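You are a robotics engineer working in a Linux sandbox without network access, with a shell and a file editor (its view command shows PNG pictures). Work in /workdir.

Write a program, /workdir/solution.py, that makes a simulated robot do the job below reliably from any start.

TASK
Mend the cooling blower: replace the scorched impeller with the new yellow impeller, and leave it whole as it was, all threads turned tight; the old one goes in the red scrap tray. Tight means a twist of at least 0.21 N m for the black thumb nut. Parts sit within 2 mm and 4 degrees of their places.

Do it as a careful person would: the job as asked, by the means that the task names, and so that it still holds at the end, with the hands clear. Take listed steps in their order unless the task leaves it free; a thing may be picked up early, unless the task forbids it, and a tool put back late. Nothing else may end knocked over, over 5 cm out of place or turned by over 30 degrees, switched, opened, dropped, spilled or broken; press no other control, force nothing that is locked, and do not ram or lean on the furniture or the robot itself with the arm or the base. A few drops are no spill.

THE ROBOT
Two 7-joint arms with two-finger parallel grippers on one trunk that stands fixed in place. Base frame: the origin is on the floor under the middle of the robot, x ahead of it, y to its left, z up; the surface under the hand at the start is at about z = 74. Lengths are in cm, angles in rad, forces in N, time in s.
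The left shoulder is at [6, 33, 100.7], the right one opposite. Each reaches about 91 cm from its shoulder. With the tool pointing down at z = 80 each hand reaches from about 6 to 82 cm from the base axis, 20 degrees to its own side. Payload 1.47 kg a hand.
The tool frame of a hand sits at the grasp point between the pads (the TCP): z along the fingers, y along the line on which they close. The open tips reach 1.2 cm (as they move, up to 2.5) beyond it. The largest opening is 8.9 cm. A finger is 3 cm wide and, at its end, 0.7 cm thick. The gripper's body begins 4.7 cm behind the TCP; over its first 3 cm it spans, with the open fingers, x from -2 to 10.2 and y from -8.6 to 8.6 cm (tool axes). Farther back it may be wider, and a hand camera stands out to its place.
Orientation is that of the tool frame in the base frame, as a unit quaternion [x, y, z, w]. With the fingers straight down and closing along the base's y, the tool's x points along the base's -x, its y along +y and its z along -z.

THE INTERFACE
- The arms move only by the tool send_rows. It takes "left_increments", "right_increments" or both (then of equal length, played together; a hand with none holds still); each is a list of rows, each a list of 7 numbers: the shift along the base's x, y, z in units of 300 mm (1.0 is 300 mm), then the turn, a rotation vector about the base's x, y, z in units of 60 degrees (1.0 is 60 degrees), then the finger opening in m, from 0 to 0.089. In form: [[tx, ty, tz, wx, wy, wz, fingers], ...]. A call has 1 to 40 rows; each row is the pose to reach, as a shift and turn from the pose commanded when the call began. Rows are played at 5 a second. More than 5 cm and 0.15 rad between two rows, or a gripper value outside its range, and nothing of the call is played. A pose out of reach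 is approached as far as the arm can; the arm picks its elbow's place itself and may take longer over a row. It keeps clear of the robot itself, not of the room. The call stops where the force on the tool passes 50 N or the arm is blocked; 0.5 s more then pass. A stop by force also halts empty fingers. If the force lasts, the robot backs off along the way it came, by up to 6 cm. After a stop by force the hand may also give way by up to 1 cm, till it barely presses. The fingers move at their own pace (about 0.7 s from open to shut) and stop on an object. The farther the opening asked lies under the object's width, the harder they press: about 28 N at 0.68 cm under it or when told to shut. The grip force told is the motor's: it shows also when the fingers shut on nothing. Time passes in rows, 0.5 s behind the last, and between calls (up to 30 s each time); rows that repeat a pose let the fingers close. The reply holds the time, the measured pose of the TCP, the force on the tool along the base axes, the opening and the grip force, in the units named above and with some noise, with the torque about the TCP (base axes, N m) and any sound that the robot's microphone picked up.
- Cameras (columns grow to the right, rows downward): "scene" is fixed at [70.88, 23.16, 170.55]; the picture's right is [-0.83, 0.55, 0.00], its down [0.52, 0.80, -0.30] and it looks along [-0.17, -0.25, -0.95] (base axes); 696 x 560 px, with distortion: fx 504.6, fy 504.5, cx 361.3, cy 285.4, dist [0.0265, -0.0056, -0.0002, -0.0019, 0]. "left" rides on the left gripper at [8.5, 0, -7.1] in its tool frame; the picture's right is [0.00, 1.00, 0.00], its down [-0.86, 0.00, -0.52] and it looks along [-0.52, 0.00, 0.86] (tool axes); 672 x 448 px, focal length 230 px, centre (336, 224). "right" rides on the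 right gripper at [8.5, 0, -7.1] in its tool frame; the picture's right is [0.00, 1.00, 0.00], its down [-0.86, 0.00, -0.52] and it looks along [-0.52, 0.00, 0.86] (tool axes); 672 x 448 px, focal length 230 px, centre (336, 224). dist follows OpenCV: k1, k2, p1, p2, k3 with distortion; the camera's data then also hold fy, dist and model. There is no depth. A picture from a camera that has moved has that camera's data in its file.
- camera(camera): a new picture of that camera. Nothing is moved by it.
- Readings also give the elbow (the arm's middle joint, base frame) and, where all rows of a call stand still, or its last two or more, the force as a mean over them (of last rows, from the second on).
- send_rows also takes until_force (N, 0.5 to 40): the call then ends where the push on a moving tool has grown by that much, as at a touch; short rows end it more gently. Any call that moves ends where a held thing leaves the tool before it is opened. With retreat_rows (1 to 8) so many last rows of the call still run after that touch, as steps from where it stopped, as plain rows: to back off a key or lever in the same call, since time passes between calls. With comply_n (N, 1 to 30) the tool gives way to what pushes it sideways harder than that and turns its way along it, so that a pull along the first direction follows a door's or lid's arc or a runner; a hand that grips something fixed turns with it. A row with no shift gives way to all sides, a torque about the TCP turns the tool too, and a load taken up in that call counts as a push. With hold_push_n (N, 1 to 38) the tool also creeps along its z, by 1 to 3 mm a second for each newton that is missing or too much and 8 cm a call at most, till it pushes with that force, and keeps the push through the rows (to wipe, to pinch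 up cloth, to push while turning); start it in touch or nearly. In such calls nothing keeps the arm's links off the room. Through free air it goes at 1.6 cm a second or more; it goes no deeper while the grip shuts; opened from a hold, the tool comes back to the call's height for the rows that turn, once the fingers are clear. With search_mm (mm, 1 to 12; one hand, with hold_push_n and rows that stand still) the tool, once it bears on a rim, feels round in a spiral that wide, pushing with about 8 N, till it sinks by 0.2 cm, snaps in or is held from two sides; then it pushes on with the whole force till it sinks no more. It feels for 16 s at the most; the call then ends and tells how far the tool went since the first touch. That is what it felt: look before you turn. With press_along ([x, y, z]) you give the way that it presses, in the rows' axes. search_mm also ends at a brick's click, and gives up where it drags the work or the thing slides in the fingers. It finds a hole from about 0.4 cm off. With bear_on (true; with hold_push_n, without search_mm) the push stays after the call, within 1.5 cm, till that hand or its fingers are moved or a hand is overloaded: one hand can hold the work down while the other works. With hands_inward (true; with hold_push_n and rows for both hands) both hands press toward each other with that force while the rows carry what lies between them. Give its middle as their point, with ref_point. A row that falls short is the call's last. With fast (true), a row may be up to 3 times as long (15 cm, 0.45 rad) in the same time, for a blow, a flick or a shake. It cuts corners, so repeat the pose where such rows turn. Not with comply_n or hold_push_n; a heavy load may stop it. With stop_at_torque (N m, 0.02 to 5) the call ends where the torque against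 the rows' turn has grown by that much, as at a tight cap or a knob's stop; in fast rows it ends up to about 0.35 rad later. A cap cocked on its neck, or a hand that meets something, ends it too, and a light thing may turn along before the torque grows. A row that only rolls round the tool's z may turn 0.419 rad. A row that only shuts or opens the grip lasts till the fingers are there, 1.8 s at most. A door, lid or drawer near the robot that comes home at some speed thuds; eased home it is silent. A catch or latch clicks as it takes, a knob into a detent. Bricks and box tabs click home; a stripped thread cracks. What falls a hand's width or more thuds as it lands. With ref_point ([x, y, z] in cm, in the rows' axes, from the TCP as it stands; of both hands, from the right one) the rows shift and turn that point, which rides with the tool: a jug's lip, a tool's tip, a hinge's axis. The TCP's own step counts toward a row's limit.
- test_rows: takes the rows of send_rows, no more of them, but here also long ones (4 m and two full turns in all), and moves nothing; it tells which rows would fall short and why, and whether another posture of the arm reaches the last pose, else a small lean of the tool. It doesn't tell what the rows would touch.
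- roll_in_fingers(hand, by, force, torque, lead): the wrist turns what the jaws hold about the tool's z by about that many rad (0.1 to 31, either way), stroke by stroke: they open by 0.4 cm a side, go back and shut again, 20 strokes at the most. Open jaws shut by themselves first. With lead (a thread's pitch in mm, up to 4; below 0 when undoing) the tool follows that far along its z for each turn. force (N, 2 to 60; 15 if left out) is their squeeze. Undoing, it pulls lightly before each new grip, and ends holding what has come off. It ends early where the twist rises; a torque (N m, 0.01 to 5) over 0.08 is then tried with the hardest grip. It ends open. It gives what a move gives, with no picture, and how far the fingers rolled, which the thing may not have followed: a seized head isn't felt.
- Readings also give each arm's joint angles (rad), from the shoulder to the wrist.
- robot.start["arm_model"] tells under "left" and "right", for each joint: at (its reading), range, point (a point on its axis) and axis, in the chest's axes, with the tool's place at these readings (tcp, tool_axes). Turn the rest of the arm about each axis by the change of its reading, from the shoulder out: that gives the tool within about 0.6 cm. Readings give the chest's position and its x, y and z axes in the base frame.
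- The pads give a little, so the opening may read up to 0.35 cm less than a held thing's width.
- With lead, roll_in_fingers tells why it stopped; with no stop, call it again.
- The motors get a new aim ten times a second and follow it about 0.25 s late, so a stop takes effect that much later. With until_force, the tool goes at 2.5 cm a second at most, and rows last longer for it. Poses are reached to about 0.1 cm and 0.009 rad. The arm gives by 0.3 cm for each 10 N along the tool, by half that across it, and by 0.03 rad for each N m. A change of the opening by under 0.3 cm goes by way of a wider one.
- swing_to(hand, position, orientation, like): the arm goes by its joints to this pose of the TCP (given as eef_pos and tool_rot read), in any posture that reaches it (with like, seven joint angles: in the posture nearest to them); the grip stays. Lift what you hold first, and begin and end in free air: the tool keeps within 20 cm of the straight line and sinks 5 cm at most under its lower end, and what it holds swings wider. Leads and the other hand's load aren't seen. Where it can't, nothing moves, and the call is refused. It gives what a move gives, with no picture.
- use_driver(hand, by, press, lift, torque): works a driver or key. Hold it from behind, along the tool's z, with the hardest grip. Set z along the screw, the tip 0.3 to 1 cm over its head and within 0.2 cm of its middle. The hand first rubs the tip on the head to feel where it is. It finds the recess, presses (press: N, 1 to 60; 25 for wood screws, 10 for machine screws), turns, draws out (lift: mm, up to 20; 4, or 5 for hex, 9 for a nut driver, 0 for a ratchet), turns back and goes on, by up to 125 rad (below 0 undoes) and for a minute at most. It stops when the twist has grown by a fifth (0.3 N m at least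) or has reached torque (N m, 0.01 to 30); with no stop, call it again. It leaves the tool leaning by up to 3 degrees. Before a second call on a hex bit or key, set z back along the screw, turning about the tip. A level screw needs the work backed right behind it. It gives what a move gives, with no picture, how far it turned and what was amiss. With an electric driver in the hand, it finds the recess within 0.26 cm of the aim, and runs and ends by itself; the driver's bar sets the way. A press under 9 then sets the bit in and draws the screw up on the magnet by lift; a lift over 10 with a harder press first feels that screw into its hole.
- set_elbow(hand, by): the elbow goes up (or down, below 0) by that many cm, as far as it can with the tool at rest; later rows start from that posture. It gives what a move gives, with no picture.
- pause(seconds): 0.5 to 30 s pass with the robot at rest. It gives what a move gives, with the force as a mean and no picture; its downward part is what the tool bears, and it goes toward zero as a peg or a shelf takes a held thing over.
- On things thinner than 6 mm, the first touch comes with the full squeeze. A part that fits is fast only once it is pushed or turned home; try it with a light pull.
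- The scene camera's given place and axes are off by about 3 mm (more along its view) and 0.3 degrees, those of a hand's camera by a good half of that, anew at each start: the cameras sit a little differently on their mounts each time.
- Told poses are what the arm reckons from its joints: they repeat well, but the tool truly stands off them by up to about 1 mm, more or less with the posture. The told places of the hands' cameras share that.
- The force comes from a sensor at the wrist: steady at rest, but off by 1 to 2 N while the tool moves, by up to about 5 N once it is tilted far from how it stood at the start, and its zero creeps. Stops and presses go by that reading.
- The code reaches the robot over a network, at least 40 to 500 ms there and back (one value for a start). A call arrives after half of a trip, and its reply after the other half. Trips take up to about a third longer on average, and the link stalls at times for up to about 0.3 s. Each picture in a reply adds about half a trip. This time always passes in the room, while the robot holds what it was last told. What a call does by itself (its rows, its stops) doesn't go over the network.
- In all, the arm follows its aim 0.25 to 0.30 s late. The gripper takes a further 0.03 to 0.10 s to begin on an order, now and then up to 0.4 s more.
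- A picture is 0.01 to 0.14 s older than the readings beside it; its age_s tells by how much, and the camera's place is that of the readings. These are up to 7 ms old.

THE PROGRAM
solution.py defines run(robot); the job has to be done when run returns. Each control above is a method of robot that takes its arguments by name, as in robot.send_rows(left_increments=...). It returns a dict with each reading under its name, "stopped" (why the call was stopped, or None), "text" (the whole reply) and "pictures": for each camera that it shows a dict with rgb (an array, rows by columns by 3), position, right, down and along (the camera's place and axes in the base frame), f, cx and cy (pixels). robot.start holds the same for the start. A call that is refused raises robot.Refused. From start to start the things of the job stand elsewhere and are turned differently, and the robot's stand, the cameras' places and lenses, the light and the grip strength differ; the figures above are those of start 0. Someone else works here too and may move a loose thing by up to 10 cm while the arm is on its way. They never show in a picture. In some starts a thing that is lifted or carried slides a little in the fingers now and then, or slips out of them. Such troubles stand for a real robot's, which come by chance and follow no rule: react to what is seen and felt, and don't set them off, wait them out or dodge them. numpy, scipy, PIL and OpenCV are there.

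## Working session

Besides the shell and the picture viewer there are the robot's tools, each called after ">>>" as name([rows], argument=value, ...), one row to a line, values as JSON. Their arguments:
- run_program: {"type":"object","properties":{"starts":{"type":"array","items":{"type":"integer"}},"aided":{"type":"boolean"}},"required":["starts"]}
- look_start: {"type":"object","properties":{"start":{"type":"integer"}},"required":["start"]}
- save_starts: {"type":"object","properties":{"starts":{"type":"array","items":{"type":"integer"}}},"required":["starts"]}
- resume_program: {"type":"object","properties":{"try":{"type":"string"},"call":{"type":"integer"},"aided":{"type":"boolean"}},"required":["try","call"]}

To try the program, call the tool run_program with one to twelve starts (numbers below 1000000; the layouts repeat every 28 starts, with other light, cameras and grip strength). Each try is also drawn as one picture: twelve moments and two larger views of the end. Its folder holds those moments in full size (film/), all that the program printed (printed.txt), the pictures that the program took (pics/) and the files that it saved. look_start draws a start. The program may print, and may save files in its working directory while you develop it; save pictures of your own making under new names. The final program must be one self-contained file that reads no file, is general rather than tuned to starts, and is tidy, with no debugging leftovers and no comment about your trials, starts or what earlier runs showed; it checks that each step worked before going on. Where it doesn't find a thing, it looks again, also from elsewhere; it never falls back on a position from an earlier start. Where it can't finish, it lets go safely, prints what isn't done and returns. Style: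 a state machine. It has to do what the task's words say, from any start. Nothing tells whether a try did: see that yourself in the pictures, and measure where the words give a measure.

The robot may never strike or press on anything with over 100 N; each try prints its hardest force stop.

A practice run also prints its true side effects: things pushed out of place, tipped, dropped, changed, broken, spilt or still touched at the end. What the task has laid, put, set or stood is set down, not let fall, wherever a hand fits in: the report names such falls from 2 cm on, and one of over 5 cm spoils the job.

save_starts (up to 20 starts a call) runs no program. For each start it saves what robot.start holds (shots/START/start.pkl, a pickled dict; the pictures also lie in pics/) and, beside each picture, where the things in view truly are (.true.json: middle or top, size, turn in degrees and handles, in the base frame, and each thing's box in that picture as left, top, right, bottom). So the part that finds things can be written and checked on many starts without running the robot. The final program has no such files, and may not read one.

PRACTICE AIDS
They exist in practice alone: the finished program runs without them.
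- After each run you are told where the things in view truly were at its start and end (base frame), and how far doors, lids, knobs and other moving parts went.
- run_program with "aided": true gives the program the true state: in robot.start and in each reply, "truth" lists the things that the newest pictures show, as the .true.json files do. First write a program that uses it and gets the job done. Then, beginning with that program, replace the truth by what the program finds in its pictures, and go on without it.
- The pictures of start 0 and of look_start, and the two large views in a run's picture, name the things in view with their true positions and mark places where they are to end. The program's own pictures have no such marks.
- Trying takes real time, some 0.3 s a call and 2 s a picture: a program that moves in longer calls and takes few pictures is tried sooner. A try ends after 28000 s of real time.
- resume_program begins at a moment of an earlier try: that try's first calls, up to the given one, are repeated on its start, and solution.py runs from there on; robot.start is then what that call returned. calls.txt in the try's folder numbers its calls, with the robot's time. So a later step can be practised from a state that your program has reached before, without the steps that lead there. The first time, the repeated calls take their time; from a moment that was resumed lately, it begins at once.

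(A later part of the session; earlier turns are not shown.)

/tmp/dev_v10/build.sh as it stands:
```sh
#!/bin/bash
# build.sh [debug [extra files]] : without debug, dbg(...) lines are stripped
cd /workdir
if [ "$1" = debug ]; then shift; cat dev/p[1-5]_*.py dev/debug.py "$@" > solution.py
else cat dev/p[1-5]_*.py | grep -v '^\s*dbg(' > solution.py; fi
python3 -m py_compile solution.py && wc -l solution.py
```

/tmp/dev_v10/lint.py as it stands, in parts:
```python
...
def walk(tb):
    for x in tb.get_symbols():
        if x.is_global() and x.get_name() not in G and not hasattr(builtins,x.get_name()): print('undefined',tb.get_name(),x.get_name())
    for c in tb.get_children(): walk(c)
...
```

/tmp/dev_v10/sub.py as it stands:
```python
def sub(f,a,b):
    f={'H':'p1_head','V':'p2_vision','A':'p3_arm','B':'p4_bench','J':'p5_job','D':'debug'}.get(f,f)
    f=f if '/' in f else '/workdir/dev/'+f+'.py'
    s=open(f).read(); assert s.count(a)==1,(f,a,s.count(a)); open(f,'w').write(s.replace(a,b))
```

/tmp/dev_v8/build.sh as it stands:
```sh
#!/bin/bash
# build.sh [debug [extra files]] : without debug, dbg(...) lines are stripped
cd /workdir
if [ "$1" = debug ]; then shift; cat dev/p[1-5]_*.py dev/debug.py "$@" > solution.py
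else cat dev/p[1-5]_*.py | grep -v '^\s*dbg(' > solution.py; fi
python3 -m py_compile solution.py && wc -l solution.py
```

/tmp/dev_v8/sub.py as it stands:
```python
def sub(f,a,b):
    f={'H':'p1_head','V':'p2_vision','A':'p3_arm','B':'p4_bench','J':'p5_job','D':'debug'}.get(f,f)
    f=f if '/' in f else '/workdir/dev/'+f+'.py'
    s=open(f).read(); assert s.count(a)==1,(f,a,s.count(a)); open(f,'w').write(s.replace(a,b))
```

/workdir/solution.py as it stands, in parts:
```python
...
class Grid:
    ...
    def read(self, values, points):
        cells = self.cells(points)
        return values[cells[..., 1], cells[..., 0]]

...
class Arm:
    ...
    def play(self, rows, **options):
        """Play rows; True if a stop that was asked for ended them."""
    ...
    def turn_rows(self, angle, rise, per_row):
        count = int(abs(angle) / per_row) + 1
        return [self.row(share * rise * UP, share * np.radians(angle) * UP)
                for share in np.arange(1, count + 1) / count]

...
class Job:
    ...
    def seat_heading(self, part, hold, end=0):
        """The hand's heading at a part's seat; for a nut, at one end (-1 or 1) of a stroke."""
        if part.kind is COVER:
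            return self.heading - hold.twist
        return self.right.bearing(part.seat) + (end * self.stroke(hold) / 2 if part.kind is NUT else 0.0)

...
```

```bash
cd /workdir && python3 - <<'E'
import ast
src=open('solution.py').read(); T=ast.parse(src)
calls={}
for n in ast.walk(T):
    if isinstance(n,ast.Call):
        name=n.func.attr if isinstance(n.func,ast.Attribute) else getattr(n.func,'id',None)
        calls.setdefault(name,[]).append(n)
for f in ast.walk(T):
    if isinstance(f,ast.FunctionDef):
        args=[a.arg for a in f.args.args]; m=1 if args[:1] in(['self'],['cls']) else 0
        used={n.id for n in ast.walk(f) if isinstance(n,ast.Name)}
        for a in args[m:]:
            if a not in used: print('unused arg',f.name,a)
        for i in range(len(args)-len(f.args.defaults),len(args)):
            P=[len(c.args)>i-m or any(k.arg==args[i] for k in c.keywords) for c in calls.get(f.name,[])]
            if P and not any(P): print('never passed',f.name,args[i])
            if P and all(P): print('default never used',f.name,args[i])
        st={n.id for n in ast.walk(f) if isinstance(n,ast.Name) and isinstance(n.ctx,ast.Store)}
        ld={n.id for n in ast.walk(f) if isinstance(n,ast.Name) and isinstance(n.ctx,ast.Load)}
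        for a in st-ld-{'_'}: print('unused local',f.name,a)
E
grep -n -i -E "open\(|pickle|truth|dbg|debug|trial|start [0-9]|todo|import os" solution.py; grep -n "#" solution.py | grep -v -- "-----"
```

```text
default never used seat_heading end
never passed turn_nut rest
22:# The blower: heights over the bench, places in its own axes (x along its studs).
36:# The threads: heights over a nut's seat.
193:    hidden: int = 1     # of twelve directions, so many may lack the contrast
194:    share: float = 0.5  # of the edge that has to be sharp
202:NUT_BORE = Mark(0.5, 0.66, 0.36, whiteness, 0.1, hidden=3)      # on the underside
507:    GIRTH = 8.7     # room that the forearm and its joints need round their line
524:        self.wary = False       # whether it feels its way through free air
657:    body: float         # height up to which it has that radius
659:    width: float        # between the pads
660:    opening: float      # of the fingers as they come and go
661:    tips: float         # height of the finger tips
662:    entry: float        # height over its seat at which it meets its stud
663:    engaged: float      # and below which it is on that stud
664:    sag: float          # room under it while it is carried, in case it slides in the fingers
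682:    ON_MAT = auto()         # upright
683:    ASTRAY = auto()         # about upright, on something else
692:    seat: np.ndarray = None     # middle of its foot when it is fitted
693:    foot: np.ndarray = None     # middle of its foot while it lies loose
726:    seen: np.ndarray = None     # its mark, in the axes of the hand's camera
727:    exact: bool = True          # False for a hold that only serves to move the part to a better place
776:        self.own_ground = self.bare.copy()      # what is not taken up by things of other jobs
868:    TWISTS = (0.22, 0.28, 0.35)     # N m; the first is tight, the others add a margin
869:    STROKE = 210.0          # of an upright hand on a nut
873:    CLOSE_LOOK = 24.0       # the camera's height over the bench
874:    NEAREST_LOOK = 52.0     # from a shoulder; any nearer, and the elbow swings out behind it
876:    MAX_TROUBLES = 14       # for one step
```

```bash
cd /workdir && python3 - <<'E'
import sys; sys.path.insert(0,'dev')
from sub import sub
sub('J','per_row=None, rest=0, **options):','per_row=None, **options):')
sub('J','''        rows = arm.turn_rows(angle, rise, per_row or (8.0 if hold.lean else 23.5))
        return arm.play(rows + rows[-1:] * rest, **options)
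''','''        return arm.play(arm.turn_rows(angle, rise, per_row or (8.0 if hold.lean else 23.5)), **options)
''')
sub('J','def seat_heading(self, part, hold, end=0):','def seat_heading(self, part, hold, end):')
E
dev/build.sh; python3 dev/lint.py; awk 'length>120' solution.py; diff /tmp/solution_v10.py solution.py; cp solution.py /tmp/solution_v11.py
```

```text
1685 solution.py
undefined top self
undefined top foot
1068c1068
<     def seat_heading(self, part, hold, end=0):
---
>     def seat_heading(self, part, hold, end):
1321c1321
<     def turn_nut(self, hold, angle, rise=0.0, per_row=None, rest=0, **options):
---
>     def turn_nut(self, hold, angle, rise=0.0, per_row=None, **options):
1326,1327c1326
<         rows = arm.turn_rows(angle, rise, per_row or (8.0 if hold.lean else 23.5))
<         return arm.play(rows + rows[-1:] * rest, **options)
---
>         return arm.play(arm.turn_rows(angle, rise, per_row or (8.0 if hold.lean else 23.5)), **options)
```

>>> run_program(starts=[259,260,261,262,263,264,265,266,267,268,269,270])

```text
start 259: the program ran to its end; ended at 1130 s after 616 calls; force stops 0; side effects: none; picture: runs/034_start259/film.png
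truly, at the start (base frame, cm): yellow impeller middle [75.8, -13.8, 75.6], turned -84.0 degrees; blower cover middle [56.5, -8.0, 82.9], turned 180.0 degrees; black thumb nut middle [56.5, -8.0, 82.9], turned -180.0 degrees; black thumb nut middle [63.3, -8.0, 82.5], turned -180.0 degrees; black thumb nut middle [49.7, -8.0, 82.5], turned -180.0 degrees; scrap tray top [38.8, -6.5, 74.4], turned 180.0 degrees; leaflet middle [50.7, -36.8, 87.3], turned -171.0 degrees; red scrap tray middle [38.8, -6.5, 75.8], turned 180.0 degrees
truly, at the end (base frame, cm): yellow impeller middle [56.5, -8.0, 80.6], turned -73.0 degrees; blower cover middle [56.5, -8.0, 82.9], turned 180.0 degrees; black thumb nut middle [56.5, -8.0, 82.9], turned 103.0 degrees; black thumb nut middle [63.3, -8.0, 82.5], turned 12.0 degrees; black thumb nut middle [49.7, -8.0, 82.5], turned 97.0 degrees; scorched impeller middle [38.7, -6.2, 76.0], turned -167.0 degrees; scrap tray top [38.8, -6.5, 74.4], turned -180.0 degrees; leaflet middle [50.7, -36.8, 87.3], turned -171.0 degrees; red scrap tray middle [38.8, -6.5, 75.8], turned -180.0 degrees
remove the near cover nut
remove the far cover nut
remove the cover
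remove the shaft nut
remove the scorched impeller
fit the yellow impeller
fit the shaft nut
  LOCATE: the shaft nut is no longer where it was seen
  tight at 0.35 N m
fit the cover
fit the far cover nut
  tight at 0.35 N m
fit the near cover nut
  tight at 0.35 N m
The blower is mended.

start 260: the program ran to its end; ended at 1029 s after 612 calls; force stops 0; side effects: none; picture: runs/034_start260/film.png
truly, at the start (base frame, cm): yellow impeller middle [78.5, -13.5, 75.6], turned -176.0 degrees; blower cover middle [61.5, -8.0, 82.9], turned 180.0 degrees; black thumb nut middle [61.5, -8.0, 82.9], turned -180.0 degrees; black thumb nut middle [68.3, -8.0, 82.5], turned -180.0 degrees; black thumb nut middle [54.7, -8.0, 82.5], turned -180.0 degrees; scorched impeller middle [61.5, -8.0, 80.6], turned -180.0 degrees; scrap tray top [46.5, -11.4, 74.4], turned 1.0 degrees; leaflet middle [55.4, -30.9, 87.3], turned 177.0 degrees; red scrap tray middle [46.5, -11.4, 75.8], turned 1.0 degrees
truly, at the end (base frame, cm): yellow impeller middle [61.5, -8.0, 80.6], turned -167.0 degrees; blower cover middle [61.5, -8.1, 82.9], turned 180.0 degrees; black thumb nut middle [61.5, -8.0, 82.9], turned 31.0 degrees; black thumb nut middle [68.3, -8.0, 82.5], turned 4.0 degrees; black thumb nut middle [54.7, -8.0, 82.5], turned 35.0 degrees; scorched impeller middle [46.7, -11.1, 76.0], turned -176.0 degrees; scrap tray top [46.5, -11.4, 74.4], turned 0.0 degrees; leaflet middle [55.4, -30.9, 87.3], turned 177.0 degrees; red scrap tray middle [46.5, -11.4, 75.8], turned 0.0 degrees
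remove the near cover nut
remove the far cover nut
remove the cover
remove the shaft nut
remove the scorched impeller
fit the yellow impeller
fit the shaft nut
  tight at 0.35 N m
fit the cover
fit the far cover nut
  tight at 0.35 N m
fit the near cover nut
  tight at 0.35 N m
The blower is mended.

start 261: the program ran to its end; ended at 1382 s after 639 calls; force stops 0; side effects: none; picture: runs/034_start261/film.png
truly, at the start (base frame, cm): yellow impeller middle [77.5, -3.5, 75.6], turned -12.0 degrees; blower cover middle [61.5, -3.1, 82.9], turned 180.0 degrees; black thumb nut middle [61.5, -3.0, 82.9], turned 180.0 degrees; black thumb nut middle [68.3, -3.0, 82.5], turned 180.0 degrees; black thumb nut middle [54.7, -3.0, 82.5], turned 180.0 degrees; scorched impeller middle [61.5, -3.0, 80.6], turned 180.0 degrees; scrap tray top [43.8, -1.5, 74.4], turned 180.0 degrees; red scrap tray middle [43.8, -1.5, 75.8], turned 180.0 degrees; leaflet middle [65.1, -26.1, 87.3], turned -179.0 degrees
truly, at the end (base frame, cm): yellow impeller middle [61.5, -3.0, 80.6], turned -6.0 degrees; blower cover middle [61.4, -3.0, 82.9], turned -180.0 degrees; black thumb nut middle [61.5, -3.0, 82.9], turned 29.0 degrees; black thumb nut middle [68.3, -3.0, 82.5], turned 8.0 degrees; black thumb nut middle [54.7, -3.0, 82.5], turned 25.0 degrees; scorched impeller middle [43.8, -1.2, 76.0], turned -168.0 degrees; scrap tray top [43.8, -1.5, 74.4], turned 180.0 degrees; leaflet middle [65.1, -26.1, 87.3], turned -179.0 degrees; red scrap tray middle [43.8, -1.5, 75.8], turned 180.0 degrees
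remove the near cover nut
remove the far cover nut
remove the cover
remove the shaft nut
remove the scorched impeller
fit the yellow impeller
fit the shaft nut
  tight at 0.35 N m
fit the cover
fit the far cover nut
  tight at 0.28 N m
fit the near cover nut
  tight at 0.28 N m
The blower is mended.

start 262: the program ran to its end; ended at 1200 s after 648 calls; force stops 0; side effects: none; picture: runs/034_start262/film.png
truly, at the start (base frame, cm): yellow impeller middle [82.2, 7.2, 75.6], turned 15.0 degrees; blower cover middle [61.5, -3.1, 82.9], turned 180.0 degrees; black thumb nut middle [61.5, -3.0, 82.9], turned 180.0 degrees; black thumb nut middle [68.3, -3.0, 82.5], turned 180.0 degrees; black thumb nut middle [54.7, -3.0, 82.5], turned 180.0 degrees; scorched impeller middle [61.5, -3.0, 80.6], turned 180.0 degrees; scrap tray top [43.8, -1.5, 74.4], turned 180.0 degrees; leaflet middle [57.8, -25.4, 87.3], turned -173.0 degrees; red scrap tray middle [43.8, -1.5, 75.8], turned 180.0 degrees
truly, at the end (base frame, cm): yellow impeller middle [61.5, -3.0, 80.6], turned 2.0 degrees; blower cover middle [61.5, -3.1, 82.9], turned 180.0 degrees; black thumb nut middle [61.5, -3.0, 82.9], turned 1.0 degrees; black thumb nut middle [68.3, -3.0, 82.5], turned 24.0 degrees; black thumb nut middle [54.7, -3.0, 82.5], turned 30.0 degrees; scorched impeller middle [43.8, -1.3, 76.0], turned -169.0 degrees; scrap tray top [43.8, -1.5, 74.4], turned 180.0 degrees; leaflet middle [57.8, -25.4, 87.3], turned -173.0 degrees; red scrap tray middle [43.8, -1.5, 75.8], turned 180.0 degrees
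remove the near cover nut
remove the far cover nut
remove the cover
remove the shaft nut
remove the scorched impeller
fit the yellow impeller
  LOCATE: the yellow impeller is no longer where it was seen
fit the shaft nut
  tight at 0.35 N m
fit the cover
fit the far cover nut
  tight at 0.35 N m
fit the near cover nut
  tight at 0.35 N m
The blower is mended.

start 263: the program ran to its end; ended at 1028 s after 609 calls; force stops 0; side effects: none; picture: runs/034_start263/film.png
truly, at the start (base frame, cm): yellow impeller middle [51.8, -0.6, 75.6], turned 107.0 degrees; blower cover middle [56.5, -13.1, 82.9], turned 180.0 degrees; black thumb nut middle [56.5, -13.0, 82.9], turned 180.0 degrees; black thumb nut middle [63.3, -13.0, 82.5], turned 180.0 degrees; black thumb nut middle [49.7, -13.0, 82.5], turned 180.0 degrees; scorched impeller middle [56.5, -13.0, 80.6], turned 180.0 degrees; scrap tray top [38.8, -11.5, 74.4], turned 180.0 degrees; leaflet middle [58.4, -46.5, 87.3], turned 180.0 degrees; red scrap tray middle [38.8, -11.5, 75.8], turned 180.0 degrees
truly, at the end (base frame, cm): yellow impeller middle [56.5, -13.0, 80.6], turned 94.0 degrees; blower cover middle [56.5, -13.0, 82.9], turned 180.0 degrees; black thumb nut middle [56.5, -13.0, 82.9], turned 50.0 degrees; black thumb nut middle [63.3, -13.0, 82.5], turned 59.0 degrees; black thumb nut middle [49.7, -13.0, 82.5], turned 72.0 degrees; scorched impeller middle [38.9, -11.3, 76.0], turned -168.0 degrees; scrap tray top [38.8, -11.5, 74.4], turned 180.0 degrees; red scrap tray middle [38.8, -11.5, 75.8], turned 180.0 degrees; leaflet middle [58.4, -46.5, 87.3], turned 180.0 degrees
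remove the near cover nut
remove the far cover nut
remove the cover
remove the shaft nut
remove the scorched impeller
fit the yellow impeller
fit the shaft nut
  tight at 0.35 N m
fit the cover
fit the far cover nut
  tight at 0.35 N m
fit the near cover nut
  tight at 0.35 N m
The blower is mended.

start 264: the program ran to its end; ended at 1036 s after 599 calls; force stops 0; side effects: none; picture: runs/034_start264/film.png
truly, at the start (base frame, cm): yellow impeller middle [77.3, -4.7, 75.6], turned -100.0 degrees; blower cover middle [61.5, -3.0, 82.9], turned 180.0 degrees; black thumb nut middle [61.5, -3.0, 82.9], turned -180.0 degrees; black thumb nut middle [68.3, -3.0, 82.5], turned -180.0 degrees; black thumb nut middle [54.7, -3.0, 82.5], turned -180.0 degrees; scorched impeller middle [61.5, -3.0, 80.6], turned -180.0 degrees; scrap tray top [46.5, 2.7, 74.4], turned 4.0 degrees; red scrap tray middle [46.5, 2.7, 75.8], turned 4.0 degrees; leaflet middle [63.6, -35.4, 87.3], turned -176.0 degrees
truly, at the end (base frame, cm): yellow impeller middle [61.5, -3.0, 80.6], turned -93.0 degrees; blower cover middle [61.6, -3.1, 82.9], turned 180.0 degrees; black thumb nut middle [61.5, -3.0, 82.9], turned 93.0 degrees; black thumb nut middle [68.3, -3.0, 82.5], turned 5.0 degrees; black thumb nut middle [54.7, -3.0, 82.5], turned 29.0 degrees; scorched impeller middle [46.4, 2.9, 76.0], turned -167.0 degrees; scrap tray top [46.5, 2.7, 74.4], turned 4.0 degrees; leaflet middle [63.6, -35.4, 87.3], turned -176.0 degrees; red scrap tray middle [46.5, 2.7, 75.8], turned 4.0 degrees
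remove the near cover nut
remove the far cover nut
  SET_ASIDE: it slipped out of the fingers
remove the cover
remove the shaft nut
remove the scorched impeller
fit the yellow impeller
fit the shaft nut
  tight at 0.35 N m
fit the cover
fit the far cover nut
  tight at 0.35 N m
fit the near cover nut
  tight at 0.35 N m
The blower is mended.

start 265: the program ran to its end; ended at 1409 s after 720 calls; force stops 0; side effects: none; picture: runs/034_start265/film.png
truly, at the start (base frame, cm): yellow impeller middle [62.2, 4.1, 75.6], turned 57.0 degrees; blower cover middle [66.5, -8.0, 82.9], turned 180.0 degrees; black thumb nut middle [66.5, -8.0, 82.9], turned -180.0 degrees; black thumb nut middle [73.3, -8.0, 82.5], turned -180.0 degrees; black thumb nut middle [59.7, -8.0, 82.5], turned -180.0 degrees; scorched impeller middle [66.5, -8.0, 80.6], turned -180.0 degrees; scrap tray top [50.1, -7.1, 74.4], turned -180.0 degrees; leaflet middle [63.3, -25.7, 87.3], turned 180.0 degrees; red scrap tray middle [50.1, -7.1, 75.8], turned -180.0 degrees
truly, at the end (base frame, cm): yellow impeller middle [66.5, -8.0, 80.6], turned 47.0 degrees; blower cover middle [66.5, -8.0, 82.9], turned 180.0 degrees; black thumb nut middle [66.5, -8.0, 82.9], turned 14.0 degrees; black thumb nut middle [73.3, -8.0, 82.5], turned -163.0 degrees; black thumb nut middle [59.7, -8.0, 82.5], turned 43.0 degrees; scorched impeller middle [50.2, -7.1, 76.0], turned -172.0 degrees; scrap tray top [50.1, -7.1, 74.4], turned -180.0 degrees; leaflet middle [63.3, -25.7, 87.3], turned 180.0 degrees; red scrap tray middle [50.1, -7.1, 75.8], turned -180.0 degrees
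remove the near cover nut
remove the far cover nut
remove the cover
remove the shaft nut
remove the scorched impeller
fit the yellow impeller
fit the shaft nut
  tight at 0.28 N m
fit the cover
fit the far cover nut
  tight at 0.28 N m
fit the near cover nut
  tight at 0.35 N m
The blower is mended.

start 266: the program ran to its end; ended at 1196 s after 599 calls; force stops 0; side effects: none; picture: runs/034_start266/film.png
truly, at the start (base frame, cm): yellow impeller middle [79.8, -2.4, 75.6], turned -168.0 degrees; blower cover middle [56.5, -8.0, 82.9], turned 180.0 degrees; black thumb nut middle [56.5, -8.0, 82.9], turned -180.0 degrees; black thumb nut middle [63.3, -8.0, 82.5], turned -180.0 degrees; black thumb nut middle [49.7, -8.0, 82.5], turned -180.0 degrees; scorched impeller middle [56.5, -8.0, 80.6], turned -180.0 degrees; scrap tray top [38.8, -6.5, 74.4], turned 180.0 degrees; leaflet middle [54.6, -39.5, 87.3], turned -180.0 degrees; red scrap tray middle [38.8, -6.5, 75.8], turned 180.0 degrees
truly, at the end (base frame, cm): yellow impeller middle [56.5, -8.0, 80.6], turned -164.0 degrees; blower cover middle [56.5, -8.1, 82.9], turned 180.0 degrees; black thumb nut middle [56.5, -8.0, 82.9], turned 35.0 degrees; black thumb nut middle [63.3, -8.0, 82.5], turned 46.0 degrees; black thumb nut middle [49.7, -8.0, 82.5], turned 91.0 degrees; scorched impeller middle [39.0, -6.3, 76.0], turned -171.0 degrees; scrap tray top [38.8, -6.5, 74.4], turned -180.0 degrees; leaflet middle [54.6, -39.5, 87.3], turned -180.0 degrees; red scrap tray middle [38.8, -6.5, 75.8], turned -180.0 degrees
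remove the near cover nut
remove the far cover nut
remove the cover
remove the shaft nut
remove the scorched impeller
fit the yellow impeller
fit the shaft nut
  tight at 0.35 N m
fit the cover
fit the far cover nut
  tight at 0.35 N m
fit the near cover nut
  tight at 0.35 N m
The blower is mended.

start 267: the program ran to its end; ended at 1214 s after 631 calls; force stops 0; side effects: none; picture: runs/034_start267/film.png
truly, at the start (base frame, cm): yellow impeller middle [73.2, 4.0, 75.6], turned 32.0 degrees; blower cover middle [61.5, -8.0, 82.9], turned 180.0 degrees; black thumb nut middle [61.5, -8.0, 82.9], turned -180.0 degrees; black thumb nut middle [68.3, -8.0, 82.5], turned -180.0 degrees; black thumb nut middle [54.7, -8.0, 82.5], turned -180.0 degrees; scorched impeller middle [61.5, -8.0, 80.6], turned -180.0 degrees; scrap tray top [46.9, -12.1, 74.4], turned -174.0 degrees; leaflet middle [55.2, -35.5, 87.3], turned 180.0 degrees; red scrap tray middle [46.9, -12.1, 75.8], turned -174.0 degrees
truly, at the end (base frame, cm): yellow impeller middle [61.5, -8.0, 80.6], turned 27.0 degrees; blower cover middle [61.5, -8.0, 82.9], turned 180.0 degrees; black thumb nut middle [61.5, -8.0, 82.9], turned -31.0 degrees; black thumb nut middle [68.3, -8.0, 82.5], turned 20.0 degrees; black thumb nut middle [54.7, -8.0, 82.5], turned 47.0 degrees; scorched impeller middle [47.0, -11.8, 76.0], turned -177.0 degrees; scrap tray top [46.9, -12.1, 74.4], turned -174.0 degrees; leaflet middle [55.2, -35.5, 87.3], turned 180.0 degrees; red scrap tray middle [46.9, -12.1, 75.8], turned -174.0 degrees
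remove the near cover nut
remove the far cover nut
remove the cover
remove the shaft nut
remove the scorched impeller
fit the yellow impeller
  SET_ASIDE: the yellow impeller does not go on
fit the shaft nut
  tight at 0.35 N m
fit the cover
fit the far cover nut
  tight at 0.35 N m
fit the near cover nut
  tight at 0.35 N m
The blower is mended.

start 268: the program ran to its end; ended at 1176 s after 621 calls; force stops 0; side effects: none; picture: runs/034_start268/film.png
truly, at the start (base frame, cm): yellow impeller middle [76.6, -7.6, 75.6], turned 138.0 degrees; blower cover middle [61.5, -8.0, 82.9], turned 180.0 degrees; black thumb nut middle [61.5, -8.0, 82.9], turned -180.0 degrees; black thumb nut middle [68.3, -8.0, 82.5], turned -180.0 degrees; black thumb nut middle [54.7, -8.0, 82.5], turned -180.0 degrees; scorched impeller middle [61.5, -8.0, 80.6], turned -180.0 degrees; scrap tray top [43.8, -6.5, 74.4], turned 180.0 degrees; leaflet middle [60.4, -33.7, 87.3], turned 170.0 degrees; red scrap tray middle [43.8, -6.5, 75.8], turned 180.0 degrees
truly, at the end (base frame, cm): yellow impeller middle [61.5, -8.0, 80.6], turned 144.0 degrees; blower cover middle [61.5, -8.1, 82.9], turned 180.0 degrees; black thumb nut middle [61.5, -8.0, 82.9], turned -48.0 degrees; black thumb nut middle [68.3, -8.0, 82.5], turned 30.0 degrees; black thumb nut middle [54.7, -8.0, 82.5], turned 29.0 degrees; scorched impeller middle [43.9, -6.3, 76.0], turned -169.0 degrees; scrap tray top [43.8, -6.5, 74.4], turned 180.0 degrees; leaflet middle [60.4, -33.7, 87.3], turned 170.0 degrees; red scrap tray middle [43.8, -6.5, 75.8], turned 180.0 degrees
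remove the near cover nut
remove the far cover nut
remove the cover
remove the shaft nut
remove the scorched impeller
fit the yellow impeller
  LOCATE: the yellow impeller is no longer where it was seen
fit the shaft nut
  tight at 0.35 N m
fit the cover
fit the far cover nut
  tight at 0.35 N m
fit the near cover nut
  tight at 0.35 N m
The blower is mended.

start 269: the program ran to its end; ended at 1379 s after 686 calls; force stops 0; side effects: none; picture: runs/034_start269/film.png
truly, at the start (base frame, cm): yellow impeller middle [70.1, 3.4, 75.6], turned 19.0 degrees; blower cover middle [56.5, -3.1, 82.9], turned 180.0 degrees; black thumb nut middle [56.5, -3.0, 82.9], turned 180.0 degrees; black thumb nut middle [63.3, -3.0, 82.5], turned 180.0 degrees; black thumb nut middle [49.7, -3.0, 82.5], turned 180.0 degrees; scorched impeller middle [56.5, -3.0, 80.6], turned 180.0 degrees; scrap tray top [38.8, -1.5, 74.4], turned 180.0 degrees; red scrap tray middle [38.8, -1.5, 75.8], turned 180.0 degrees; leaflet middle [55.6, -31.1, 87.3], turned 177.0 degrees
truly, at the end (base frame, cm): yellow impeller middle [56.5, -3.0, 80.6], turned 28.0 degrees; blower cover middle [56.5, -3.0, 82.9], turned 179.0 degrees; black thumb nut middle [56.5, -3.0, 82.9], turned 108.0 degrees; black thumb nut middle [63.3, -3.0, 82.5], turned 39.0 degrees; black thumb nut middle [49.7, -3.0, 82.5], turned 37.0 degrees; scorched impeller middle [38.7, -1.2, 76.0], turned -166.0 degrees; scrap tray top [38.8, -1.5, 74.4], turned 180.0 degrees; leaflet middle [55.6, -31.1, 87.3], turned 177.0 degrees; red scrap tray middle [38.8, -1.5, 75.8], turned 180.0 degrees
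remove the near cover nut
remove the far cover nut
remove the cover
remove the shaft nut
remove the scorched impeller
fit the yellow impeller
  SET_ASIDE: the yellow impeller has slid in the fingers
  LOCATE: the yellow impeller is no longer where it was seen
fit the shaft nut
  tight at 0.28 N m
fit the cover
fit the far cover nut
  tight at 0.28 N m
fit the near cover nut
  tight at 0.28 N m
The blower is mended.

start 270: the program ran to its end; ended at 1100 s after 617 calls; force stops 0; side effects: none; picture: runs/034_start270/film.png
truly, at the start (base frame, cm): yellow impeller middle [77.0, -0.7, 75.6], turned -5.0 degrees; blower cover middle [61.5, -8.1, 82.9], turned 180.0 degrees; black thumb nut middle [61.5, -8.0, 82.9], turned 180.0 degrees; black thumb nut middle [68.3, -8.0, 82.5], turned 180.0 degrees; black thumb nut middle [54.7, -8.0, 82.5], turned 180.0 degrees; scorched impeller middle [61.5, -8.0, 80.6], turned 180.0 degrees; scrap tray top [43.8, -6.5, 74.4], turned 180.0 degrees; red scrap tray middle [43.8, -6.5, 75.8], turned 180.0 degrees; leaflet middle [63.6, -35.0, 87.3], turned -167.0 degrees
truly, at the end (base frame, cm): yellow impeller middle [61.5, -8.0, 80.6], turned -5.0 degrees; blower cover middle [61.5, -8.1, 82.9], turned 180.0 degrees; black thumb nut middle [61.5, -8.0, 82.9], turned -62.0 degrees; black thumb nut middle [68.3, -8.0, 82.5], turned 7.0 degrees; black thumb nut middle [54.7, -8.0, 82.5], turned 98.0 degrees; scorched impeller middle [44.0, -6.4, 76.0], turned -170.0 degrees; scrap tray top [43.8, -6.5, 74.4], turned 180.0 degrees; leaflet middle [63.6, -35.0, 87.3], turned -167.0 degrees; red scrap tray middle [43.8, -6.5, 75.8], turned 180.0 degrees
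remove the near cover nut
remove the far cover nut
remove the cover
remove the shaft nut
remove the scorched impeller
fit the yellow impeller
fit the shaft nut
  tight at 0.35 N m
fit the cover
fit the far cover nut
  tight at 0.35 N m
fit the near cover nut
  tight at 0.35 N m
The blower is mended.
```

```bash
cd /workdir; cmp solution.py runs/034_start270/solution.py && echo "final file is the one that ran"; ls runs/034_start270/film | tail -4; python3 - <<'E'
import cv2,numpy as np
ims=[]
for s in range(259,271):
    im=cv2.imread(f'runs/034_start{s}/film.png')[690:940,190:490].copy()
    im=cv2.resize(im,None,fx=1.3,fy=1.3,interpolation=cv2.INTER_CUBIC); cv2.putText(im,str(s),(5,22),0,.7,(0,255,255),2); ims.append(im)
cv2.imwrite('/tmp/end.png',np.vstack([np.hstack(ims[i:i+4]) for i in(0,4,8)]))
E
```

```text
final file is the one that ran
08_673s.png
09_836s.png
10_977s.png
11_1100s.png
```

View /tmp/end.png

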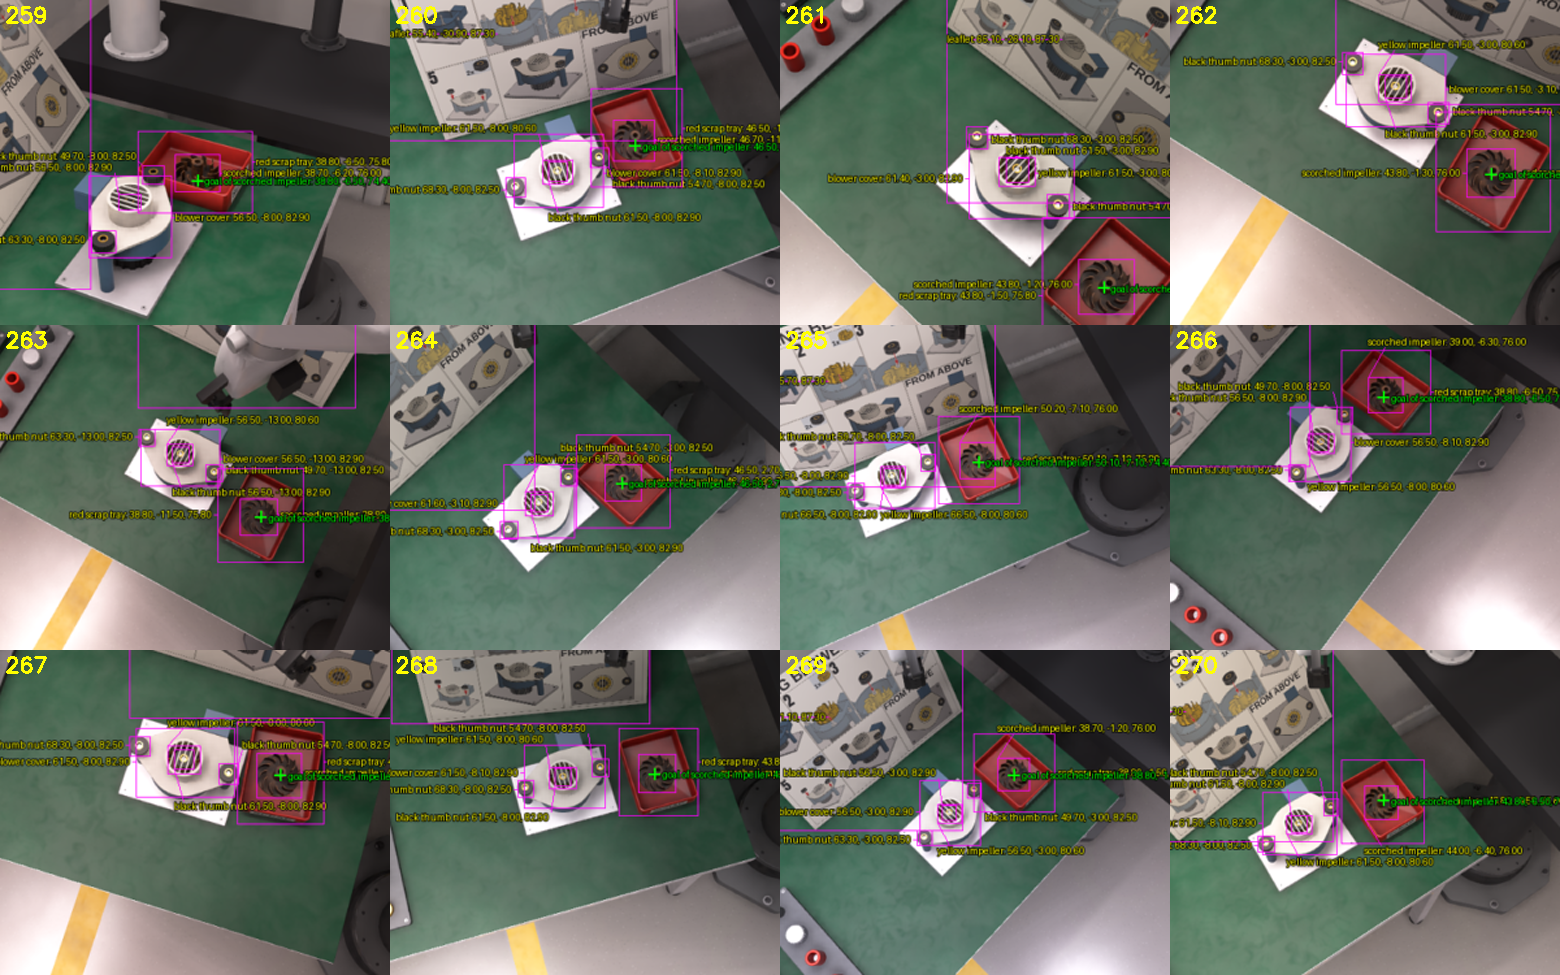

